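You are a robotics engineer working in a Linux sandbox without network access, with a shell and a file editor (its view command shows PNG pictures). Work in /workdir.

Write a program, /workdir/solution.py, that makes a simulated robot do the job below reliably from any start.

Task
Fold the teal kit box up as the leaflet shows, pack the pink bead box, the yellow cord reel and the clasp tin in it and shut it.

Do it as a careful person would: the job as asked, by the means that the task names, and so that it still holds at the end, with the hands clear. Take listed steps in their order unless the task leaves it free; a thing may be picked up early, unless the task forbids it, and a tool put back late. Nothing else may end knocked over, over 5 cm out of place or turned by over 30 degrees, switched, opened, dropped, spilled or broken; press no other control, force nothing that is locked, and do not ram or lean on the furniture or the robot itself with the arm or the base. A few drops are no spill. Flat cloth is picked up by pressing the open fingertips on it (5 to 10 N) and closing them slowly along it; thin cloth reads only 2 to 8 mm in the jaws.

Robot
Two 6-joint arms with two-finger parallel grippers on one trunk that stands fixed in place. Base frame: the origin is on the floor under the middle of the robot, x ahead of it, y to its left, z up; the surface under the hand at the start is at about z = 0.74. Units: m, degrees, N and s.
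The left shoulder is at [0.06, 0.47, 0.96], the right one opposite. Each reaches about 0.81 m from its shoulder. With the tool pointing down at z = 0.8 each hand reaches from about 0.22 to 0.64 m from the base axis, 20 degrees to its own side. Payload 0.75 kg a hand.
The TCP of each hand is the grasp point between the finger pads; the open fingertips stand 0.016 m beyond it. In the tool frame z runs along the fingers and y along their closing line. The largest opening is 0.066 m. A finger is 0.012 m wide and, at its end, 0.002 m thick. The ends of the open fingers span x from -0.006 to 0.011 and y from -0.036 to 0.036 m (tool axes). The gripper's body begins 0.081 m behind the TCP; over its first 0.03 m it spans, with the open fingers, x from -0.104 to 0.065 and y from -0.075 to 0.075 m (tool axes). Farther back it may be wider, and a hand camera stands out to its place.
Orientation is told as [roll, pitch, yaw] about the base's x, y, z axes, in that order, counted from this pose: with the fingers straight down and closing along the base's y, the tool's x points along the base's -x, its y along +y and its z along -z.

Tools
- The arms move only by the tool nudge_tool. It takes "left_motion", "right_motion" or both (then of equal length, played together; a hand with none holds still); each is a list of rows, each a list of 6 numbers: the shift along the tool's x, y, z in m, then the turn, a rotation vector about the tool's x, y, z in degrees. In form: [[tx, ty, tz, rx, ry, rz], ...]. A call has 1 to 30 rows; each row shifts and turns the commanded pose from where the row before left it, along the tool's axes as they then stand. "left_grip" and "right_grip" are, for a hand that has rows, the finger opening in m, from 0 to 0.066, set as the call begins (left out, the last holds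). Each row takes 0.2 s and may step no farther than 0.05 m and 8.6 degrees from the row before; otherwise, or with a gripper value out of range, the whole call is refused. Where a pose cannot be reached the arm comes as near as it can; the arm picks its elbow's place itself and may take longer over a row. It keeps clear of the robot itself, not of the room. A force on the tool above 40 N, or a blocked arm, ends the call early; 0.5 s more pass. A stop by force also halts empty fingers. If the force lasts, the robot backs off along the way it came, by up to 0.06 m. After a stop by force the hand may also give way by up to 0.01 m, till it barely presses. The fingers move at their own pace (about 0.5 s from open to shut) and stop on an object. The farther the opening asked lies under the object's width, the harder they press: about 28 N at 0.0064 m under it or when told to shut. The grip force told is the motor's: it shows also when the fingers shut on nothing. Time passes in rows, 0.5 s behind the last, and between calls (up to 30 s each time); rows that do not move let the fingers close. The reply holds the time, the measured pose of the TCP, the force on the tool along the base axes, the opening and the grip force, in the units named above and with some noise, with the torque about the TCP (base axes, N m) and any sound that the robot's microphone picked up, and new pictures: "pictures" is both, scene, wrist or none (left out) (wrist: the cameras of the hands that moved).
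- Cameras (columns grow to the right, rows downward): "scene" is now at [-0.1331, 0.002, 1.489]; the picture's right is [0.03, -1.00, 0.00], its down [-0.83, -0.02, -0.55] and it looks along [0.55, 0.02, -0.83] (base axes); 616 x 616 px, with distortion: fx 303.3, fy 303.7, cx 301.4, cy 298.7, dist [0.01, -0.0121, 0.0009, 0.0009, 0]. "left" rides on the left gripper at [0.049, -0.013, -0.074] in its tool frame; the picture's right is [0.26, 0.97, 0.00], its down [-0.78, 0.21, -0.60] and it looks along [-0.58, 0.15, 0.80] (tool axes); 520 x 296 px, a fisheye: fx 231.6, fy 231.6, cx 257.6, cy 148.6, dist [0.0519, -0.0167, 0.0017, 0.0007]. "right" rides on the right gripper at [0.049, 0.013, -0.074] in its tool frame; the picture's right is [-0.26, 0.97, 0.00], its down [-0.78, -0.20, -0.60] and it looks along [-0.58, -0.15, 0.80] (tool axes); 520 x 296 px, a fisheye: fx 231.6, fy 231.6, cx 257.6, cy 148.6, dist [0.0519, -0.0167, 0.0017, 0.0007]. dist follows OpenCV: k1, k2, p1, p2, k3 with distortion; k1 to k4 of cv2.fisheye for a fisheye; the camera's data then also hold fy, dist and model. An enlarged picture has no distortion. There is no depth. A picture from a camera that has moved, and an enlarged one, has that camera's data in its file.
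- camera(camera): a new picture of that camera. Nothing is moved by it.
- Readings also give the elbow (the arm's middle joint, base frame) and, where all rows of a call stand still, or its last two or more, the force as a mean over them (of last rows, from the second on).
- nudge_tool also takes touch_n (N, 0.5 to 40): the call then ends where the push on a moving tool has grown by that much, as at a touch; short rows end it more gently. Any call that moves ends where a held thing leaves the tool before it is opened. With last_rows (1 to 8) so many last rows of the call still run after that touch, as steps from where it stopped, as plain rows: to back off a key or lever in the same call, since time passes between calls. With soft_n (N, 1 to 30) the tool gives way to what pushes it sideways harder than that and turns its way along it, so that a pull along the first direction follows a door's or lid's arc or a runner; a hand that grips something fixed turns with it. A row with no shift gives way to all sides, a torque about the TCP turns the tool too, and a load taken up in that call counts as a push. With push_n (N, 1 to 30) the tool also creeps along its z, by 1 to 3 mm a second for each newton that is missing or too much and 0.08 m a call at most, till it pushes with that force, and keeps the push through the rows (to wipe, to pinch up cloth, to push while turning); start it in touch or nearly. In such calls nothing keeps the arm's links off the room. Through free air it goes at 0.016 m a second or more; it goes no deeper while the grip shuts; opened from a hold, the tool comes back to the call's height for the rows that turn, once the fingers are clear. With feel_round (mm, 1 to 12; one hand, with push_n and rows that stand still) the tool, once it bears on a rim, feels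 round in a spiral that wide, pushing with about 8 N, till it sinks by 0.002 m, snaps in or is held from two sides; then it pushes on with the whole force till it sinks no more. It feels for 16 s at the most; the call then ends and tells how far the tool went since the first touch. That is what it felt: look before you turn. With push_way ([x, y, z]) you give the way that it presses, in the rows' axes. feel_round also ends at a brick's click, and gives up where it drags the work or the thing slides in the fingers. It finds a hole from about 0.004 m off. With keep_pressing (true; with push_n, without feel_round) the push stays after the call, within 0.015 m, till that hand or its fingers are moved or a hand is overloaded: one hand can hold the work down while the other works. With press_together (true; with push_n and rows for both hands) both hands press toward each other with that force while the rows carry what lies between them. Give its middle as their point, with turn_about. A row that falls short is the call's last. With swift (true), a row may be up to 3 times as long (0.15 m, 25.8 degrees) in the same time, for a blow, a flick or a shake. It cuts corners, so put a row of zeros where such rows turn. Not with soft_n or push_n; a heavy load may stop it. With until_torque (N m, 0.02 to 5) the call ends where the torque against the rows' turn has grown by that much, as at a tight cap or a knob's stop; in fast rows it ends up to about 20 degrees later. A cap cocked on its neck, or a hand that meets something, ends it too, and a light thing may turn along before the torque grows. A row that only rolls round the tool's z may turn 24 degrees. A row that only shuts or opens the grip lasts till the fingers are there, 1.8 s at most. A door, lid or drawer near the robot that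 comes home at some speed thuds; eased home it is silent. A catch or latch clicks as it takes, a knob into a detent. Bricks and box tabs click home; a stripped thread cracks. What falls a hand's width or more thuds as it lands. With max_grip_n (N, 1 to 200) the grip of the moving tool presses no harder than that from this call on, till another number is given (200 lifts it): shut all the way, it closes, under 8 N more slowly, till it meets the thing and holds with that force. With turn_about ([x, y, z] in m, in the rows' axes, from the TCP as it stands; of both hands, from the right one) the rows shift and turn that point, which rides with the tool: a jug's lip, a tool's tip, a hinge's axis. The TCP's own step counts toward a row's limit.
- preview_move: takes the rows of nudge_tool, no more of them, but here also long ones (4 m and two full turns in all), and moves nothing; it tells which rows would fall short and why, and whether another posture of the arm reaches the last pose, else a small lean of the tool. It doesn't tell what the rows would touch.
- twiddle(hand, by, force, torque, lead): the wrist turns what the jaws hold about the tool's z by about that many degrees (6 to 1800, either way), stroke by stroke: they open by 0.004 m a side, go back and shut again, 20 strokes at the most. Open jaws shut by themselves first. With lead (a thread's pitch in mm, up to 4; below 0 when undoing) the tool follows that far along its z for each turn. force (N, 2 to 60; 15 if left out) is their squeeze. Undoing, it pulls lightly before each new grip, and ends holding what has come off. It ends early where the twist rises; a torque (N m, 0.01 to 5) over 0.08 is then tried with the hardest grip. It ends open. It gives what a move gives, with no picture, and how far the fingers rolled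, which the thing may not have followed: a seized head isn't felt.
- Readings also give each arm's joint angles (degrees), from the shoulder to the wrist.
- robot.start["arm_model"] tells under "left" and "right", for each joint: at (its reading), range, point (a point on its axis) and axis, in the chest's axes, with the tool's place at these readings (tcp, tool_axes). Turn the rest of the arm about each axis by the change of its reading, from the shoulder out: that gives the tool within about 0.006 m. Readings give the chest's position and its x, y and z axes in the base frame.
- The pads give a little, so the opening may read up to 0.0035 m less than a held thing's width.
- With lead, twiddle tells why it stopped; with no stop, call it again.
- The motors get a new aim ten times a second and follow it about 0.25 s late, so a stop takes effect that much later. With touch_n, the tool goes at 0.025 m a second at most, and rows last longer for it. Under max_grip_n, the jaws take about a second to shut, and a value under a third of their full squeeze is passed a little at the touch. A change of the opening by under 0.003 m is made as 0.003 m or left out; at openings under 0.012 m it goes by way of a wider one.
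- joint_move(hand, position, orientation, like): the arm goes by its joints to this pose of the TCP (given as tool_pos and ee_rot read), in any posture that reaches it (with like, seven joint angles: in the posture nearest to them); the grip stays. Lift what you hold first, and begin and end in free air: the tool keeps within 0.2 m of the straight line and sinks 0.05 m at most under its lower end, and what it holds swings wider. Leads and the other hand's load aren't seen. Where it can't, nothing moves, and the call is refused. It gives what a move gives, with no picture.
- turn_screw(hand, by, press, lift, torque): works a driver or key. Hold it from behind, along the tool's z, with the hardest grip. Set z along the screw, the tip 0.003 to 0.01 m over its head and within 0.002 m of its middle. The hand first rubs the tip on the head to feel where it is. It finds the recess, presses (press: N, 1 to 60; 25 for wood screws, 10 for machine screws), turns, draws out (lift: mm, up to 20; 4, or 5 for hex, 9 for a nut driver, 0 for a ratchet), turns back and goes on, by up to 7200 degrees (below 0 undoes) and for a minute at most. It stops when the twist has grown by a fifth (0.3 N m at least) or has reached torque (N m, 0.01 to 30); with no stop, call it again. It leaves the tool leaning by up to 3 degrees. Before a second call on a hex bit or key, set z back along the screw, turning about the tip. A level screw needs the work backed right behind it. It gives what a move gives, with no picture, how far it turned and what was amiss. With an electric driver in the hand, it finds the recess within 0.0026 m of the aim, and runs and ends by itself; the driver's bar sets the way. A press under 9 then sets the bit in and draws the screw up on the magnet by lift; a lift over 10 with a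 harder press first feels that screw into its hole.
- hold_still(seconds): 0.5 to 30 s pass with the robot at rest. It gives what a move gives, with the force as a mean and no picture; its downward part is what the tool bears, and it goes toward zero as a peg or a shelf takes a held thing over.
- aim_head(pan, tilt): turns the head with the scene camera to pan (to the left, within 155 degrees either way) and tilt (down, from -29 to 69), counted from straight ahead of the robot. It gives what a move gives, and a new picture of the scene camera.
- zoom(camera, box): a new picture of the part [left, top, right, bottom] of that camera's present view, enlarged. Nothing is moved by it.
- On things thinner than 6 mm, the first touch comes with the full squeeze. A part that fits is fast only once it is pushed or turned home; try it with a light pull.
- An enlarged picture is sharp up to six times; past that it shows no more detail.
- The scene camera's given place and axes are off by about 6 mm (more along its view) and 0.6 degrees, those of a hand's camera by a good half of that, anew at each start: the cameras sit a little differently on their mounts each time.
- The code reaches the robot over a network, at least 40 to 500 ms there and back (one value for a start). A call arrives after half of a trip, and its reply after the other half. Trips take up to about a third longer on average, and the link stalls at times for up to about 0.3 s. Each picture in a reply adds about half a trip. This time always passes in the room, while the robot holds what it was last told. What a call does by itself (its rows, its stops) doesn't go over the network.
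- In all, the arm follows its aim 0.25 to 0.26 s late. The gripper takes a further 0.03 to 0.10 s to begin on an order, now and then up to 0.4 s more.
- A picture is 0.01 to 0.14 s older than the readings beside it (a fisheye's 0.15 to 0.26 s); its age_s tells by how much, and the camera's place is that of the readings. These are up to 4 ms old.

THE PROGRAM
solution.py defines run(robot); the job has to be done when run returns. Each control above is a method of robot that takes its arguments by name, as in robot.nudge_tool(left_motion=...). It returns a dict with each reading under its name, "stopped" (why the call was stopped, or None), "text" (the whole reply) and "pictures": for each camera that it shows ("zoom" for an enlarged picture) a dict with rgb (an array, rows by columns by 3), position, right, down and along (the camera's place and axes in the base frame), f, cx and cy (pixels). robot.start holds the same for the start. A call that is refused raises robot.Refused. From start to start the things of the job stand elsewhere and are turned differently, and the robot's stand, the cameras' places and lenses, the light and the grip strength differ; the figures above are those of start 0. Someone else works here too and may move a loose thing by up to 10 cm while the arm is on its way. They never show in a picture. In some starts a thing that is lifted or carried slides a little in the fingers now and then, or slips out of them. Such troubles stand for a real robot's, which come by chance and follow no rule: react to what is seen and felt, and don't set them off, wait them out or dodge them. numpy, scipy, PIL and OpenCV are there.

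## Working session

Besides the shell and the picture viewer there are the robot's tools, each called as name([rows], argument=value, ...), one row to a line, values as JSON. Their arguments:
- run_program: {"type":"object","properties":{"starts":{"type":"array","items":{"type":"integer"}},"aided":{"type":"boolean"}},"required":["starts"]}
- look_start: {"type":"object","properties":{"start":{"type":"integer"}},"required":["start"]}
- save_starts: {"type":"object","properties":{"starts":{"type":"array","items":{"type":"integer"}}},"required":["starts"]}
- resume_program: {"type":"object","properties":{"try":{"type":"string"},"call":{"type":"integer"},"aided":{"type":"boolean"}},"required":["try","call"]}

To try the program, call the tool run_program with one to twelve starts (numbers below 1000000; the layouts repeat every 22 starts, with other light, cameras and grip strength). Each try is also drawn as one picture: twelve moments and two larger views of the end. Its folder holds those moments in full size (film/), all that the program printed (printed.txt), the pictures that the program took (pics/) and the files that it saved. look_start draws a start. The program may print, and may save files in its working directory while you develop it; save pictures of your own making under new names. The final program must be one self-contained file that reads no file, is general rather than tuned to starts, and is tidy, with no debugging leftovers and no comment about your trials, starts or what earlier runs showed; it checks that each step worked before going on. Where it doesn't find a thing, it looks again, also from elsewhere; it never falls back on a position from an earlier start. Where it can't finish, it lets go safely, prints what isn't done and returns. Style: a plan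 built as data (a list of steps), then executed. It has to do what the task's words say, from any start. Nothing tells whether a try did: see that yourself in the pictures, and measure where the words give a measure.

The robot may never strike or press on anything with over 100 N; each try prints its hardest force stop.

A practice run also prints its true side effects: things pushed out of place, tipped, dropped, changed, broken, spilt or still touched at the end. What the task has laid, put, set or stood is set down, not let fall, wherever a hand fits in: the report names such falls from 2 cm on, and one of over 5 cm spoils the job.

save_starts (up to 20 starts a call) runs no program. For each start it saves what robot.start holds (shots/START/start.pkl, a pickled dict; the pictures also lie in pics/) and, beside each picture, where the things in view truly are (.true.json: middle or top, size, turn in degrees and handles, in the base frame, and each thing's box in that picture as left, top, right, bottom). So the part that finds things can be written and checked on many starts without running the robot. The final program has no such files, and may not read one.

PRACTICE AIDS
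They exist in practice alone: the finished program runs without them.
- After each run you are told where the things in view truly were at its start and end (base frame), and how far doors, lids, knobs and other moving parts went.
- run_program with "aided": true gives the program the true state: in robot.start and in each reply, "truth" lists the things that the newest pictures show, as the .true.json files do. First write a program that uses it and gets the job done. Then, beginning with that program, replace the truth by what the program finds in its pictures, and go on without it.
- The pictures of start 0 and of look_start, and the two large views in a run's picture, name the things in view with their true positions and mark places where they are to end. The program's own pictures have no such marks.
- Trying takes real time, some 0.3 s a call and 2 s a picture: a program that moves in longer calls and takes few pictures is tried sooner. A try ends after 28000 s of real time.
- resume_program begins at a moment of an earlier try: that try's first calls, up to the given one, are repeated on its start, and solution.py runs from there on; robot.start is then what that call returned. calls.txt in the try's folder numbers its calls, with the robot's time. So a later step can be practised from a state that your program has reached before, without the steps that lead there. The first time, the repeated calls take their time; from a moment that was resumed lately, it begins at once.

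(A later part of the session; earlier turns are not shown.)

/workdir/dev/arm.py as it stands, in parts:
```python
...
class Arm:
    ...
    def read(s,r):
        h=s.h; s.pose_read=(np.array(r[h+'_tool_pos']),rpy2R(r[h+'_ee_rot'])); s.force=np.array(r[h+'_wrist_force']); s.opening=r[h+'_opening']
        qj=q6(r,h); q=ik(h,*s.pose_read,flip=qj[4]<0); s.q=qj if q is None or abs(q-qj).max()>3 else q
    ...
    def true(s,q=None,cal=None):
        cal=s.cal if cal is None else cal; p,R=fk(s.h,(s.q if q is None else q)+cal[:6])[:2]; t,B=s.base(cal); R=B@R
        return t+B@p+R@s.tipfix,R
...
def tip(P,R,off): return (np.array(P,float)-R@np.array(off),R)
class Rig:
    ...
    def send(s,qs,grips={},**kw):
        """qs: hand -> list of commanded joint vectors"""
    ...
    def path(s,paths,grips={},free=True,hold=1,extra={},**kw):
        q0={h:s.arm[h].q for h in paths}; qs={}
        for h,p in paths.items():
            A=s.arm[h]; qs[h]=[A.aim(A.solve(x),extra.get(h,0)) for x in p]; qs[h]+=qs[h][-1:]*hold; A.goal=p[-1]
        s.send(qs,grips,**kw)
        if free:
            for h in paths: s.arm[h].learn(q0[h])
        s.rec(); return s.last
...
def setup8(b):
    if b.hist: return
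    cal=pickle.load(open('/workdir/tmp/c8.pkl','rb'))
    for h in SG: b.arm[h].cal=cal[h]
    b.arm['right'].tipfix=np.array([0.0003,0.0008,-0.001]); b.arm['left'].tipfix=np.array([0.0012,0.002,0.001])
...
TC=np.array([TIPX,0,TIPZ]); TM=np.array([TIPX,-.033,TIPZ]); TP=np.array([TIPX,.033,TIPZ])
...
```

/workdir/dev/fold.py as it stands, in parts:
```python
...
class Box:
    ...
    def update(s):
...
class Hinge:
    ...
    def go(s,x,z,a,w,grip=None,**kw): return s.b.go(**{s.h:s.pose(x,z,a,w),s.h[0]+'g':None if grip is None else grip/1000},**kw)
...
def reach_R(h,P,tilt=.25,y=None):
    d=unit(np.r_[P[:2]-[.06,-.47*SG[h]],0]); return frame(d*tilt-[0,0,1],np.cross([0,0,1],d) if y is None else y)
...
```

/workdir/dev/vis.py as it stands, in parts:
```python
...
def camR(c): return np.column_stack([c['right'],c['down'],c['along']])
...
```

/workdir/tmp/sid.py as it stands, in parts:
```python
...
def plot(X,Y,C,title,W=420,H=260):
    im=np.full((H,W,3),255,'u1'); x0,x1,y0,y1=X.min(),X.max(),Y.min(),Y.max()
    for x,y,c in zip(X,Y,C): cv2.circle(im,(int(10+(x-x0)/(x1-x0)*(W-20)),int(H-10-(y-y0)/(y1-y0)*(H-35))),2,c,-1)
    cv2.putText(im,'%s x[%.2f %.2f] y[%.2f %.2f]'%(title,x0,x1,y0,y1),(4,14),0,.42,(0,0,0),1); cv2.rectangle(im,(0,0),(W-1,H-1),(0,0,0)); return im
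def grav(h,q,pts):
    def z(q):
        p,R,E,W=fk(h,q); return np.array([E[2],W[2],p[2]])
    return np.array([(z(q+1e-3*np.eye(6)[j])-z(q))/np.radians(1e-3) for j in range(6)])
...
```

View /workdir/tmp/a.png

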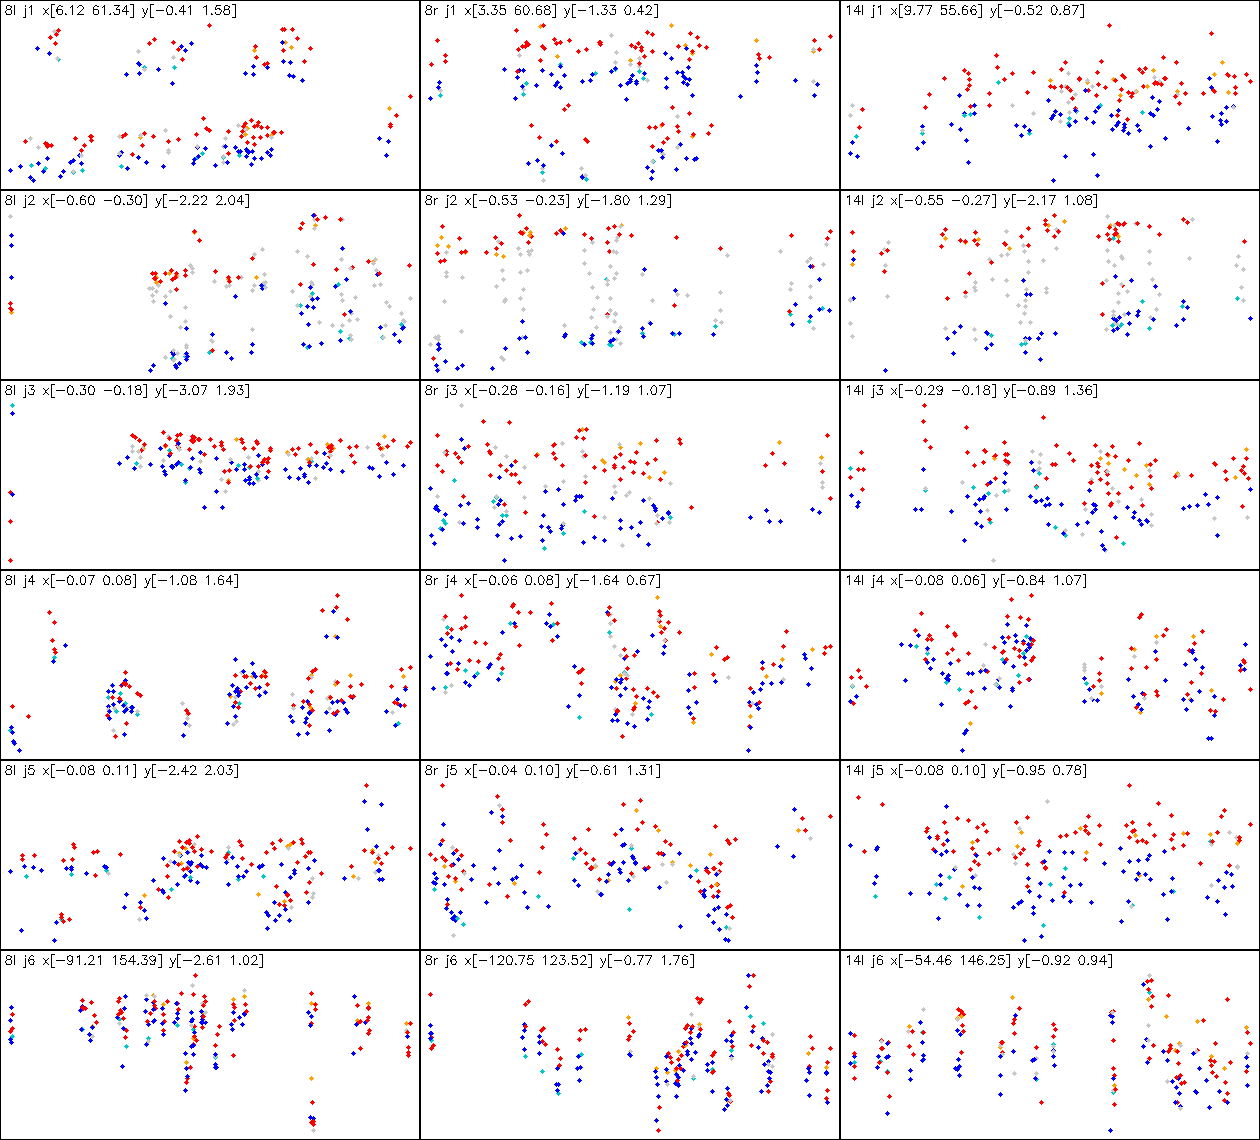

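```bash
cd /workdir; cat > tmp/sid2.py <<'E'
import sys; sys.path.insert(0,'/workdir/dev'); sys.path.insert(0,'/workdir/tmp')
from sid import *
for st,h,n in((14,'left',999),(14,'right',999),(8,'left',110),(8,'right',110)):
    D=[d[h] for d in pickle.load(open(f'/workdir/runs/021_start{st}/sysid.pkl','rb'))][:n]
    P=[fk(h,d[3])[:2] for d in D]; q=np.array([d[4] for d in D]); dq=np.array([d[4]-d[2] for d in D]); G=np.array([grav(h,d[4],0) for d in D])
    L=np.zeros((len(D),6)); L[:,1]=-G[:,1,1]*.7-G[:,1,2]*.3; L[:,2]=-G[:,2,1]*.7-G[:,2,2]*.3; L[:,3]=-G[:,3,2]; L[:,4]=-G[:,4,2]
    def lagof(x):
        B=Rot.from_rotvec(x[3:6],degrees=True).as_matrix(); c=P[0][0]
        return np.array([ik(h,c+B@(p-c)+x[:3]/1000,B@R) for p,R in P])-q
    def fit(x,pr=False):
        lag=lagof(x); out=[]
        for j in range(6):
            m=abs(dq[:,j])>.1; s=np.sign(dq[m,j]); A=np.column_stack([s]+([L[m,j],s*abs(L[m,j])] if j in(1,2,3,4) else [])+([np.ones(m.sum())] if j in(1,2) else []))
            k=np.linalg.lstsq(A,lag[m,j],rcond=None)[0]; e=lag[m,j]-A@k; out.append(e)
            if pr: print('  j',j+1,k.round(2),'rms',e.std().round(3),'mad',np.median(abs(e)).round(3),'dep on dq',np.polyfit(dq[m,j].clip(-4,4),e,1).round(3),[ (kk,np.mean((e*s)[np.array([d[0] for d in D])[m]==kk]).round(2)) for kk in('big','small1','small2','small5')])
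        return np.concatenate(out)
    x=least_squares(fit,np.zeros(6),diff_step=None,loss='soft_l1',f_scale=.2).x; print(st,h,x.round(2)); fit(x,True)
    print('  wait',np.abs([d[4]-d[2] for d in D if d[0]=='wait']).max(0))
E
python3 tmp/sid2.py 2>&1 | sed 's/np.float64//g'
```

```text
14 left [ 4.27 -1.29  5.94 -0.64 -1.07  0.06]
  j 1 [0.17] rms 0.155 mad 0.085 dep on dq [ 0.001 -0.003] [('big', (-0.02)), ('small1', (0.03)), ('small2', (-0.01)), ('small5', (-0.02))]
  j 2 [ 0.17 -3.67  1.9   0.18] rms 0.375 mad 0.155 dep on dq [0.032 0.   ] [('big', (-0.0)), ('small1', (0.07)), ('small2', (0.0)), ('small5', (-0.14))]
  j 3 [ 0.2  -0.35  0.36 -0.07] rms 0.282 mad 0.172 dep on dq [ 0.017 -0.   ] [('big', (0.01)), ('small1', (-0.05)), ('small2', (0.07)), ('small5', (-0.01))]
  j 4 [ 0.12 -1.23 -0.02] rms 0.196 mad 0.1 dep on dq [ 0.011 -0.007] [('big', (-0.05)), ('small1', (0.03)), ('small2', (0.0)), ('small5', (-0.01))]
  j 5 [ 0.23 -0.5  -0.1 ] rms 0.247 mad 0.153 dep on dq [ 0.017 -0.005] [('big', (0.02)), ('small1', (-0.01)), ('small2', (-0.01)), ('small5', (0.02))]
  j 6 [0.13] rms 0.291 mad 0.164 dep on dq [ 0.015 -0.   ] [('big', (0.09)), ('small1', (-0.05)), ('small2', (0.02)), ('small5', (0.01))]
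  wait [0.0551 0.103  0.1328 0.2798 0.1735 0.3885]
14 right [ 1.39  3.7   7.85  0.91 -0.66  0.1 ]
  j 1 [0.17] rms 0.194 mad 0.11 dep on dq [ 0.003 -0.008] [('big', (-0.04)), ('small1', (0.04)), ('small2', (0.01)), ('small5', (-0.06))]
  j 2 [ 0.53 -2.65  1.02 -0.31] rms 0.511 mad 0.194 dep on dq [0.049 0.006] [('big', (0.05)), ('small1', (0.06)), ('small2', (-0.13)), ('small5', (-0.01))]
  j 3 [ 0.19 -2.02  0.81  0.4 ] rms 0.276 mad 0.19 dep on dq [ 0.011 -0.002] [('big', (-0.03)), ('small1', (0.05)), ('small2', (0.0)), ('small5', (-0.05))]
  j 4 [ 0.18 -0.76 -0.87] rms 0.181 mad 0.138 dep on dq [ 0.013 -0.017] [('big', (0.04)), ('small1', (-0.03)), ('small2', (0.03)), ('small5', (-0.03))]
  j 5 [ 0.25 -2.01 -1.55] rms 0.236 mad 0.152 dep on dq [0.013 0.016] [('big', (-0.04)), ('small1', (0.01)), ('small2', (0.01)), ('small5', (-0.01))]
  j 6 [0.12] rms 0.293 mad 0.186 dep on dq [ 0.017 -0.025] [('big', (0.08)), ('small1', (0.02)), ('small2', (-0.07)), ('small5', (-0.01))]
  wait [0.1149 0.1165 0.2755 0.1159 0.1563 0.1184]
8 left [ 3.99 -2.66  4.6  -0.56 -0.75  0.01]
  j 1 [0.15] rms 0.081 mad 0.056 dep on dq [ 0.009 -0.002] [('big', (0.04)), ('small1', (0.01)), ('small2', (-0.01)), ('small5', (-0.02))]
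  j 2 [ 0.13 -3.35  2.01  0.41] rms 0.354 mad 0.123 dep on dq [ 0.03 -0.  ] [('big', (0.05)), ('small1', (-0.06)), ('small2', (-0.02)), ('small5', (0.07))]
  j 3 [ 0.2  -1.96  0.68  0.04] rms 0.163 mad 0.098 dep on dq [ 0.002 -0.   ] [('big', (-0.01)), ('small1', (0.03)), ('small2', (-0.01)), ('small5', (-0.03))]
  j 4 [ 0.07 -1.39  1.89] rms 0.184 mad 0.111 dep on dq [-0.003 -0.018] [('big', (0.03)), ('small1', (-0.05)), ('small2', (0.03)), ('small5', (0.02))]
  j 5 [ 0.23 -0.49  0.29] rms 0.22 mad 0.158 dep on dq [0.014 0.032] [('big', (0.03)), ('small1', (-0.03)), ('small2', (0.04)), ('small5', (-0.02))]
  j 6 [0.12] rms 0.264 mad 0.148 dep on dq [ 0.036 -0.045] [('big', (0.13)), ('small1', (-0.03)), ('small2', (-0.05)), ('small5', (0.03))]
  wait [0.0913 0.1085 0.1586 0.0659 0.0871 0.1099]
8 right [ 1.73  2.89  2.91  0.89 -0.6   0.07]
  j 1 [0.18] rms 0.103 mad 0.067 dep on dq [0.003 0.   ] [('big', (0.0)), ('small1', (-0.01)), ('small2', (-0.0)), ('small5', (0.01))]
  j 2 [ 0.25 -3.22  1.73  0.41] rms 0.286 mad 0.127 dep on dq [0.027 0.002] [('big', (-0.02)), ('small1', (0.01)), ('small2', (0.1)), ('small5', (-0.07))]
  j 3 [ 0.27 -1.43  0.58 -0.03] rms 0.232 mad 0.125 dep on dq [ 0.029 -0.001] [('big', (0.09)), ('small1', (-0.01)), ('small2', (0.13)), ('small5', (-0.16))]
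  j 4 [ 0.12 -1.43  0.33] rms 0.176 mad 0.122 dep on dq [ 0.01  -0.006] [('big', (0.02)), ('small1', (-0.01)), ('small2', (0.02)), ('small5', (-0.01))]
  j 5 [ 0.16 -0.83 -0.14] rms 0.192 mad 0.151 dep on dq [0.011 0.04 ] [('big', (0.04)), ('small1', (0.01)), ('small2', (0.01)), ('small5', (-0.04))]
  j 6 [0.11] rms 0.248 mad 0.168 dep on dq [ 0.02  -0.039] [('big', (0.11)), ('small1', (-0.0)), ('small2', (-0.02)), ('small5', (-0.03))]
  wait [0.0547 0.1116 0.1965 0.159  0.163  0.1902]
```

```bash
cd /workdir; cat > tmp/sid3.py <<'E'
import sys; sys.path.insert(0,'/workdir/dev'); sys.path.insert(0,'/workdir/tmp')
from sid import *
cols=[]
for st,h,n,x in((14,'left',999,[4.27,-1.29,5.94,-0.64,-1.07,0.06]),(8,'left',110,[3.99,-2.66,4.6,-0.56,-0.75,0.01]),(8,'right',110,[1.73,2.89,2.91,0.89,-0.6,0.07])):
    x=np.array(x); D=[d[h] for d in pickle.load(open(f'/workdir/runs/021_start{st}/sysid.pkl','rb'))][:n]
    P=[fk(h,d[3])[:2] for d in D]; q=np.array([d[4] for d in D]); dq=np.array([d[4]-d[2] for d in D]); G=np.array([grav(h,d[4],0) for d in D])
    L=np.zeros((len(D),6)); L[:,1]=-G[:,1,1]*.7-G[:,1,2]*.3; L[:,2]=-G[:,2,1]*.7-G[:,2,2]*.3; L[:,3]=-G[:,3,2]; L[:,4]=-G[:,4,2]
    B=Rot.from_rotvec(x[3:6],degrees=True).as_matrix(); c=P[0][0]; lag=np.array([ik(h,c+B@(p-c)+x[:3]/1000,B@R) for p,R in P])-q
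    T=np.array([-jac(h,d[4]).T@d[5] for d in D]); print(st,h); ims=[]
    for j in range(6):
        A=np.column_stack([lag[:,j],L[:,j],np.ones(len(D))]); k=np.linalg.lstsq(A,T[:,j],rcond=None)[0]; print(j+1,k.round(2),'res',(T[:,j]-A@k).std().round(2),'tot',T[:,j].std().round(2))
        C=[(200,200,200) if abs(v)<.08 else (0,0,255) if v>0 else (255,0,0) for v in dq[:,j]]
        ims.append(plot(lag[:,j]+[0,3.3,1.5,1.2,.8,0][j]*L[:,j],T[:,j],C,f'{st}{h[0]} j{j+1}',H=170))
    cols.append(np.vstack(ims))
cv2.imwrite('/workdir/tmp/a.png',np.hstack(cols))
E
python3 tmp/sid3.py
```

```text
14 left
1 [0.05 0.   0.01] res 0.25 tot 0.25
2 [ 0.23 -0.69  0.42] res 0.38 tot 0.43
3 [ 1.31 -2.92  0.83] res 0.58 tot 0.8
4 [ 0.03 -0.05 -0.  ] res 0.1 tot 0.1
5 [0.13 0.25 0.03] res 0.45 tot 0.45
6 [ 0.02  0.   -0.  ] res 0.02 tot 0.02
8 left
1 [0.16 0.   0.01] res 0.24 tot 0.24
2 [ 0.3   0.67 -0.09] res 0.39 tot 0.48
3 [ 1.85  4.45 -0.23] res 0.41 tot 0.79
4 [ 0.02 -0.08  0.01] res 0.12 tot 0.12
5 [0.24 2.51 0.12] res 0.43 tot 0.44
6 [-0.  0.  0.] res 0.02 tot 0.02
8 right
1 [ 0.19  0.   -0.01] res 0.27 tot 0.27
2 [ 0.21  0.46 -0.13] res 0.42 tot 0.45
3 [1.68 1.95 0.06] res 0.47 tot 0.89
4 [ 0.09 -0.42  0.01] res 0.11 tot 0.11
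5 [-0.    0.52  0.05] res 0.51 tot 0.51
6 [-0.  0. -0.] res 0.02 tot 0.02
```

View /workdir/tmp/a.png

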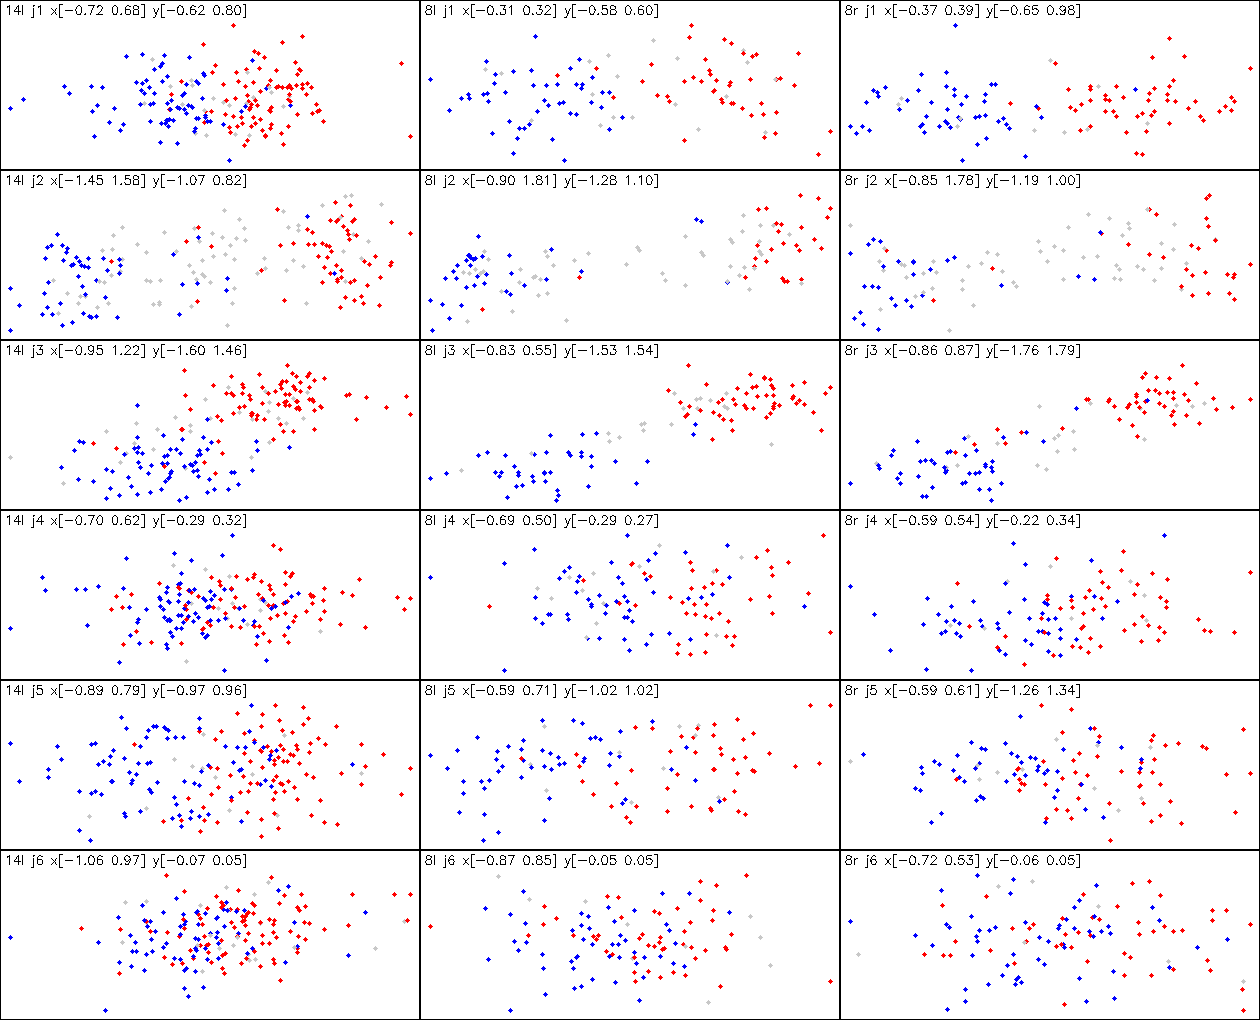

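```bash
cd /workdir; cat > tmp/n.py <<'E'
import sys; sys.path.insert(0,'/workdir/dev')
from arm import *
for h in SG:
    out=[o for o in pickle.load(open(f'/workdir/tmp/cal8.pkl','rb')) if o[0]==h]; X=[];Y=[];Z=[]
    for _,r,cmd,tp,good,D,uv in out:
        A=Arm(h,r); p,R=A.pose_read; c=r['pictures'][h]; X.append(np.r_[R.T@(c['position']-p)*1000,Rot.from_matrix(R.T@camR(c)).as_rotvec(degrees=True)]); Y.append(A.q-q6(r,h))
        p,R=fk(h,q6(r,h))[:2]; Z.append(np.r_[R.T@(c['position']-p)*1000,Rot.from_matrix(R.T@camR(c)).as_rotvec(degrees=True)])
    print(h,np.mean(X,0),np.std(X,0),'\n',np.mean(Y,0),np.std(Y,0),'\n',np.mean(Z,0),np.std(Z,0))
print({k:v for k,v in r.items() if k!='pictures' and k!='text'}); print({k:v for k,v in c.items() if k!='rgb'})
E
python3 tmp/n.py | cut -c1-1500
```

```text
left [ 48.5235 -12.5793 -74.1882 -31.1713 -23.952   72.4515] [0.356  0.2018 0.2267 0.0482 0.0389 0.0196] 
 [-0.0228 -0.1339  0.1298  0.0287 -0.0025 -0.0056] [0.0424 0.0304 0.0569 0.0583 0.0495 0.0606] 
 [ 48.6938 -12.686  -74.7593 -31.1976 -23.9716  72.4036] [0.4578 0.321  0.2903 0.0565 0.0483 0.0456]
right [ 48.5706  12.8851 -74.6768 -25.7252 -33.3895 100.7929] [0.2258 0.2179 0.1459 0.0349 0.0632 0.0315] 
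 [-0.0074 -0.1186  0.1072  0.0058  0.0018  0.0344] [0.0344 0.0296 0.068  0.0582 0.0667 0.0811] 
 [ 48.7367  13.0083 -75.2519 -25.7536 -33.4124 100.8345] [0.4214 0.3832 0.258  0.0446 0.0634 0.0591]
{'stopped': None, 't': 218.3, 'left_tool_pos': [0.3301, 0.421, 0.9988], 'left_ee_rot': [-0.7, 0.2, -0.1], 'left_wrist_force': [-0.2, 0.2, 0.1], 'left_mean force': [0.02, 0.12, -0.05], 'left_ft_torque': [-0.01, -0.05, -0.01], 'left_opening': 0.066, 'left_finger_force': 0.0, 'left_joint angles': [9.7, -14.5, 0.0, 117.4, 0.8, 77.2, 9.4], 'left_elbow': [0.0429, 0.4732, 1.2652], 'right_tool_pos': [0.4641, -0.0845, 0.8513], 'right_ee_rot': [13.8, -18.5, -21.1], 'right_wrist_force': [-3.1, -3.0, -0.4], 'right_mean force': [-3.1, -3.49, 0.16], 'right_ft_torque': [0.08, -0.05, -0.01], 'right_opening': 0.066, 'right_finger_force': 0.0, 'right_joint angles': [47.8, 35.4, 0.0, 81.3, -16.7, 44.6, 76.5], 'right_elbow': [0.209, -0.305, 1.17], "right joints allow a turn about the tool's z of": [100.0, -250.0], 'chest position': [0.0002, -0.0, 0.9601], 'chest axes': [[1.0, 0.0, 0.0], [0.0, 1.0, 0.0], [0.0, 0.0, 1.0]], 'head pan, tilt': [7.9, 48.5], 'truth': [{'name': 'teal kit box', 'centre': [0.446, 0.062, 0.741], 'size': [0.173, 0.173, 0.003], 'yaw': 180.0, 'tilt': 0, 'foot_top_z': [0.74, 0.743]}, {'name': 'pink bead box', 'centre': [0.488, 0.357, 0.75], 'size': [0.07, 0.048, 0.02], 'yaw': -105.0, 'tilt': 0, 'foot_top_z': [0.74, 0.76]}, {'name': 'teal kit box inside', 'top': [0.446, 0.06, 0.743], 'size': [0.146, 0.136], 'yaw': 180.0}, {'name': 'yellow cord reel', 'centre': [0.666, 0.228, 0.75], 'size': [0.05, 0.05, 0.019], 'yaw': 134.0, 'tilt': 0, 'foot_top_z': [0.74, 0.759]}, {'name': 'cla
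{'position': array([ 0.3971, -0.0645,  0.9073]), 'right': array([0.4955, 0.8149, 0.3008]), 'down': array([ 0.4059, -0.5233,  0.7492]), 'along': array([ 0.7679, -0.2492, -0.5901]), 'f': 231.6, 'cx': 257.6, 'cy': 148.6, 'fy': 231.6, 'dist': array([ 0.0519, -0.0167,  0.0017,  0.0007]), 'model': 'fisheye', 'age_s': 0.188}
```

```bash
cd /workdir; cat > tmp/n.py <<'E'
import sys; sys.path.insert(0,'/workdir/dev'); sys.path.insert(0,'/workdir/tmp')
from sid import *
for st,h,n,x in((14,'left',999,[4.27,-1.29,5.94,-0.64,-1.07,0.06]),):
    x=np.array(x); D=[d[h] for d in pickle.load(open(f'/workdir/runs/021_start{st}/sysid.pkl','rb'))][:n]
    P=[fk(h,d[3])[:2] for d in D]; q=np.array([d[4] for d in D]); dq=np.array([d[4]-d[2] for d in D])
    B=Rot.from_rotvec(x[3:6],degrees=True).as_matrix(); c=P[0][0]; lag=np.array([ik(h,c+B@(p-c)+x[:3]/1000,B@R) for p,R in P])-q
    np.set_printoptions(precision=2)
    for i in list(range(0,18))+list(range(33,44)): print('%-7s'%D[i][0],lag[i],dq[i].clip(-9,9),(D[i][3]-D[i][1]).clip(-9,9))
E
python3 tmp/n.py
```

```text
big     [ 0.07 -0.33  0.11 -0.06  0.23  0.12] [ 9.    4.16  9.   -9.   -9.    9.  ] [ 9.    4.79  9.   -9.   -9.    9.  ]
wait    [ 0.05 -0.43  0.09 -0.03  0.2   0.02] [ 0.02  0.1   0.02 -0.03  0.03  0.1 ] [0. 0. 0. 0. 0. 0.]
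small2  [-0.04 -0.79  0.09  0.11  0.51 -0.06] [0.28 0.04 0.8  0.35 0.7  0.18] [ 0.19 -0.32  0.79  0.49  1.01  0.09]
small1  [ 0.13 -0.09 -0.34 -0.26 -0.1   0.28] [ 0.23  1.54 -0.37 -0.9  -0.55  1.73] [ 0.42  2.24 -0.79 -1.26 -1.18  2.08]
small5  [-0.37 -0.08  0.32 -0.1  -0.04 -0.19] [-1.88  0.79  0.88 -0.41 -0.02 -4.73] [-2.38  0.81  1.55 -0.29  0.04 -5.17]
small5  [ 0.03 -2.3  -0.19  0.01 -0.28  0.06] [ 1.13 -0.09 -1.76 -0.1  -0.09  4.34] [ 1.51 -2.31 -2.29  0.03 -0.32  4.57]
small5  [ 0.05 -2.03  0.25 -0.19  0.34 -0.1 ] [ 1.21 -0.23  0.89 -0.36  0.04  0.64] [ 1.24  0.04  1.33 -0.54  0.65  0.45]
small2  [ 0.04 -1.94  0.16  0.11  0.43 -0.45] [ 2.03 -0.79  1.44  0.51  2.71 -3.29] [ 2.02 -0.71  1.34  0.85  2.79 -3.67]
small2  [-0.26 -1.16 -0.36  0.1  -0.43  0.09] [-1.75 -0.16 -2.26  0.51 -2.59  0.69] [-2.07  0.63 -2.76  0.47 -3.44  1.26]
big     [-0.04 -2.26  0.22  0.16 -0.26 -0.17] [-9.   -7.6   4.58  9.   -9.   -9.  ] [-9.   -8.69  5.17  9.   -9.   -9.  ]
small2  [-0.19 -2.07 -0.17 -0.16  0.17  0.13] [-0.89 -2.11  0.11 -1.92 -0.54  0.5 ] [-1.04 -1.92 -0.29 -2.29 -0.1   0.85]
small1  [ 0.13 -0.31  0.06  0.19  0.52  0.14] [-0.04  0.94  1.4   1.5  -0.12 -0.42] [ 0.29  2.7   1.64  1.88  0.22 -0.43]
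small1  [ 0.26 -1.57 -0.65 -0.08  0.02 -0.01] [ 0.5   0.07 -0.01  0.25 -0.22 -0.23] [ 0.62 -1.19 -0.73 -0.01 -0.72 -0.39]
small5  [ 0.13 -1.24 -0.52  0.05  0.09 -0.18] [ 0.93 -0.05 -1.26  0.05  0.87  0.34] [ 0.8   0.28 -1.14  0.21  0.95  0.16]
small5  [-0.15 -2.04 -0.36  0.46  0.36 -0.61] [ 2.57  0.06 -0.48  0.08  2.36 -0.14] [ 2.28 -0.74 -0.33  0.56  2.64 -0.62]
small1  [-0.67 -1.38  0.53  0.63 -0.72 -0.5 ] [-3.52 -0.09  0.94  2.61 -3.91  1.01] [-4.02  0.57  1.85  2.65 -5.02  1.21]
small5  [ 0.15 -1.86 -0.35 -0.42  0.34 -0.  ] [ 0.2  -0.03  0.26 -2.45  0.99 -0.54] [ 1.02 -0.51 -0.63 -3.46  2.06 -0.06]
big     [-0.07 -0.35 -0.79 -0.06  0.43  0.54] [-9.    9.   -9.    1.11  9.    9.  ] [-9.    9.   -9.    1.07  9.    9.  ]
big     [-0.24 -0.42 -0.39 -0.08  0.25  0.27] [-9.  9. -9. -9.  9.  9.] [-9.  9. -9. -9.  9.  9.]
wait    [-0.22 -0.42 -0.36 -0.07  0.32  0.25] [-0.02 -0.   -0.03 -0.01 -0.07  0.01] [0. 0. 0. 0. 0. 0.]
small2  [-0.18 -0.56 -0.67  0.03  0.01  0.36] [-0.56  0.03 -1.18  0.14  0.17  0.47] [-0.52 -0.12 -1.48  0.23 -0.15  0.58]
small5  [ 0.12 -0.6   0.34 -0.3  -0.   -0.35] [ 0.31  0.28  0.81  0.08 -0.02 -0.28] [ 0.61  0.25  1.81 -0.23 -0.02 -1.  ]
small1  [-0.26 -0.64 -0.1   0.13 -0.52  0.29] [-0.64  1.29 -1.51  0.64 -1.67  1.59] [-1.03  1.24 -1.92  1.04 -2.21  2.24]
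small1  [-0.17 -3.08  0.62  0.06  0.31  0.31] [-0.59 -1.09  1.07  0.25  2.26  1.17] [-0.51 -3.53  1.77  0.17  3.11  1.18]
small2  [ 0.3  -1.02 -0.66 -0.22 -0.09  0.12] [ 1.91  0.1  -0.28 -0.49 -1.    0.21] [ 2.39  2.16 -1.55 -0.73 -1.41  0.  ]
small2  [-0.07 -0.91  0.86 -0.28 -0.23  0.13] [ 0.    0.04  0.33 -0.86 -0.21 -2.99] [-0.37  0.16  1.84 -0.92 -0.35 -2.98]
small5  [-0.22 -1.55  0.25 -0.09  0.29 -0.32] [-0.49 -0.06  0.68  1.86  0.42 -1.12] [-0.63 -0.7   0.07  2.04  0.94 -1.58]
big     [-0.25 -2.5   0.22  0.3  -0.19  0.14] [-9.  -9.   9.   9.  -9.   3.2] [-9.   -9.    9.    9.   -9.    3.83]
small1  [-0.31 -2.38 -0.06  0.06 -0.04  0.02] [-0.48 -0.76  0.67  0.72 -0.27  0.15] [-0.54 -0.64  0.39  0.46 -0.12  0.03]
```

```bash
cd /workdir
cat > solution.py <<'E'
import sys; sys.path.insert(0,'/workdir/dev')
from fold import *
def run(robot):
    b=Rig(robot); setup8(b); B=Box(b); rng=np.random.default_rng(1); D=[]
    for h in SG:
        A=b.arm[h]; p=np.array([.33,-.25*SG[h],.95]); r=robot.joint_move(hand=h,position=[float(x) for x in p],orientation=[0,0,0]); b.last=r; A.read(r); A.cmd=(p,R0); A.qc=ik(h,p,R0); A.qd=A.q.copy(); log(r['text'][-300:],A.qc-A.q)
    for P,tilt in(({'right':B(-100,-335,0),'left':B(-110,175,0)},0),({'right':B(110,-335,0),'left':B(110,175,0)},.3)):
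        R={h:reach_R(h,P[h],tilt,[0,1,0]) for h in SG}; Z=np.array([0,0,.001])
        b.go(**{h:tip(P[h]+60*Z,R[h],TC) for h in SG},lg=0,rg=0); b.go(**{h:tip(P[h]+10*Z,R[h],TC) for h in SG},pictures='wrist')
        def rec(k): D.append({h:(k,b.arm[h].qc,b.arm[h].q,np.r_[b.last.get(h+'_mean force',b.last[h+'_wrist_force']),b.last[h+'_ft_torque']],b.last['pictures'].get(h),b.arm[h].true()) for h in SG})
        rec('free'); b.go(**{h:tip(P[h]-1*Z,R[h],TC) for h in SG},step=.004,free=False,pictures='wrist'); rec('touch'); q0={h:b.arm[h].qc for h in SG}
        for i in range(26):
            o=np.array([0,1.4,.5,0,0,0])*min(1,(i+1)/3)+(i>2)*rng.uniform(-1,1,6)*[.7,.6,.7,1.5,1.,.5]
            b.send({h:[q0[h]+o]*4 for h in SG},pictures='wrist' if i%2==0 else 'none'); rec('press')
        for h in SG: b.arm[h].qd=b.arm[h].q.copy()
        b.go(**{h:tip(P[h]+60*Z,R[h],TC) for h in SG})
    B.update(); pickle.dump(D,open('press.pkl','wb'))
E
```

```text
(no output)
```

run_program(starts=[8], aided=true)

```text
start 8: the program ran to its end; ended at 124 s after 64 calls; force stops 1, the hardest at 47 N; side effects: none; picture: runs/022_start8/film.png
truly, at the start (base frame, m): teal kit box middle [0.446, 0.062, 0.741], turned 180.0 degrees; pink bead box middle [0.488, 0.357, 0.75], turned -105.0 degrees; teal kit box inside top [0.446, 0.06, 0.743], turned 180.0 degrees; yellow cord reel middle [0.666, 0.228, 0.75], turned 134.0 degrees; clasp tin middle [0.611, -0.292, 0.749], turned 34.0 degrees; teal kit box right lid wing middle [0.344, -0.163, 0.741], turned to 0.0 degrees (shut 90.0, open 0.0); teal kit box right back ear middle [0.333, -0.051, 0.741], turned to 0.0 degrees (shut 90.0, open 0.0); teal kit box lid middle [0.446, -0.16, 0.741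], turned to 0.0 degrees (shut 90.0, open 0.0); teal kit box back wall middle [0.446, -0.052, 0.741], turned to -0.0 degrees (shut 90.0, open 0.0); teal kit box right front ear middle [0.333, 0.174, 0.741], turned to -0.0 degrees (shut 90.0, open 0.0); teal kit box wall top middle [0.446, 0.205, 0.741], turned to -0.0 degrees (shut 90.0, open 0.0); teal kit box inner wall middle [0.446, 0.234, 0.741], turned to -0.0 degrees (shut 90.0, open 0.0); teal kit box front wall middle [0.446, 0.175, 0.741], turned to -0.0 degrees (shut 90.0, open 0.0); teal kit box lid flap middle [0.446, -0.263, 0.741], turned to 0.0 degrees (shut 90.0, open 0.0); teal kit box right side middle [0.333, 0.062, 0.741], turned to -0.0 degrees (shut 90.0, open 0.0); teal kit box left lid wing middle [0.549, -0.163, 0.741], turned to 0.0 degrees (shut 90.0, open 0.0)
truly, at the end (base frame, m): teal kit box middle [0.446, 0.062, 0.741], turned 180.0 degrees; pink bead box middle [0.488, 0.357, 0.75], turned -105.0 degrees; teal kit box inside top [0.446, 0.06, 0.743], turned 180.0 degrees; yellow cord reel middle [0.666, 0.228, 0.75], turned 134.0 degrees; clasp tin middle [0.611, -0.292, 0.749], turned 34.0 degrees; teal kit box left front ear middle [0.559, 0.174, 0.741], turned to -0.0 degrees (shut 90.0, open 0.0); teal kit box inner wall middle [0.446, 0.234, 0.741], turned to -0.0 degrees (shut 90.0, open 0.0); teal kit box lid flap middle [0.446, -0.263, 0.741], turned to 0.0 degrees (shut 90.0, open 0.0); teal kit box wall top middle [0.446, 0.205, 0.741], turned to -0.0 degrees (shut 90.0, open 0.0); teal kit box left lid wing middle [0.549, -0.163, 0.741], turned to 0.0 degrees (shut 90.0, open 0.0); teal kit box front wall middle [0.446, 0.175, 0.741], turned to -0.0 degrees (shut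 90.0, open 0.0); teal kit box lid middle [0.446, -0.16, 0.741], turned to 0.0 degrees (shut 90.0, open 0.0); teal kit box left side middle [0.56, 0.062, 0.741], turned to -0.0 degrees (shut 90.0, open 0.0); teal kit box left back ear middle [0.559, -0.051, 0.741], turned to 0.0 degrees (shut 90.0, open 0.0); teal kit box right front ear middle [0.333, 0.174, 0.741], turned to -0.0 degrees (shut 90.0, open 0.0); teal kit box right lid wing middle [0.344, -0.163, 0.741], turned to 0.0 degrees (shut 90.0, open 0.0)
truly, parts that move: teal kit box right lid wing turns from 90 (shut) to 0 (open) degrees: 0 at the start, 0 to 0 on the way, 0 at the end; teal kit box right back ear turns from 90 (shut) to 0 (open) degrees: 0 at the start, 0 to 0 on the way, 0 at the end; teal kit box lid turns from 90 (shut) to 0 (open) degrees: 0 at the start, 0 to 0 on the way, 0 at the end; teal kit box back wall turns from 90 (shut) to 0 (open) degrees: -0 at the start, -0 to -0 on the way, -0 at the end; teal kit box right front ear turns from 90 (shut) to 0 (open) degrees: -0 at the start, -0 to -0 on the way, -0 at the end; teal kit box wall top turns from 90 (shut) to 0 (open) degrees: -0 at the start, -0 to -0 on the way, -0 at the end; teal kit box inner wall turns from 90 (shut) to 0 (open) degrees: -0 at the start, -0 to -0 on the way, -0 at the end; teal kit box front wall turns from 90 (shut) to 0 (open) degrees: -0 at the start, -0 to -0 on the way, -0 at the end
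```

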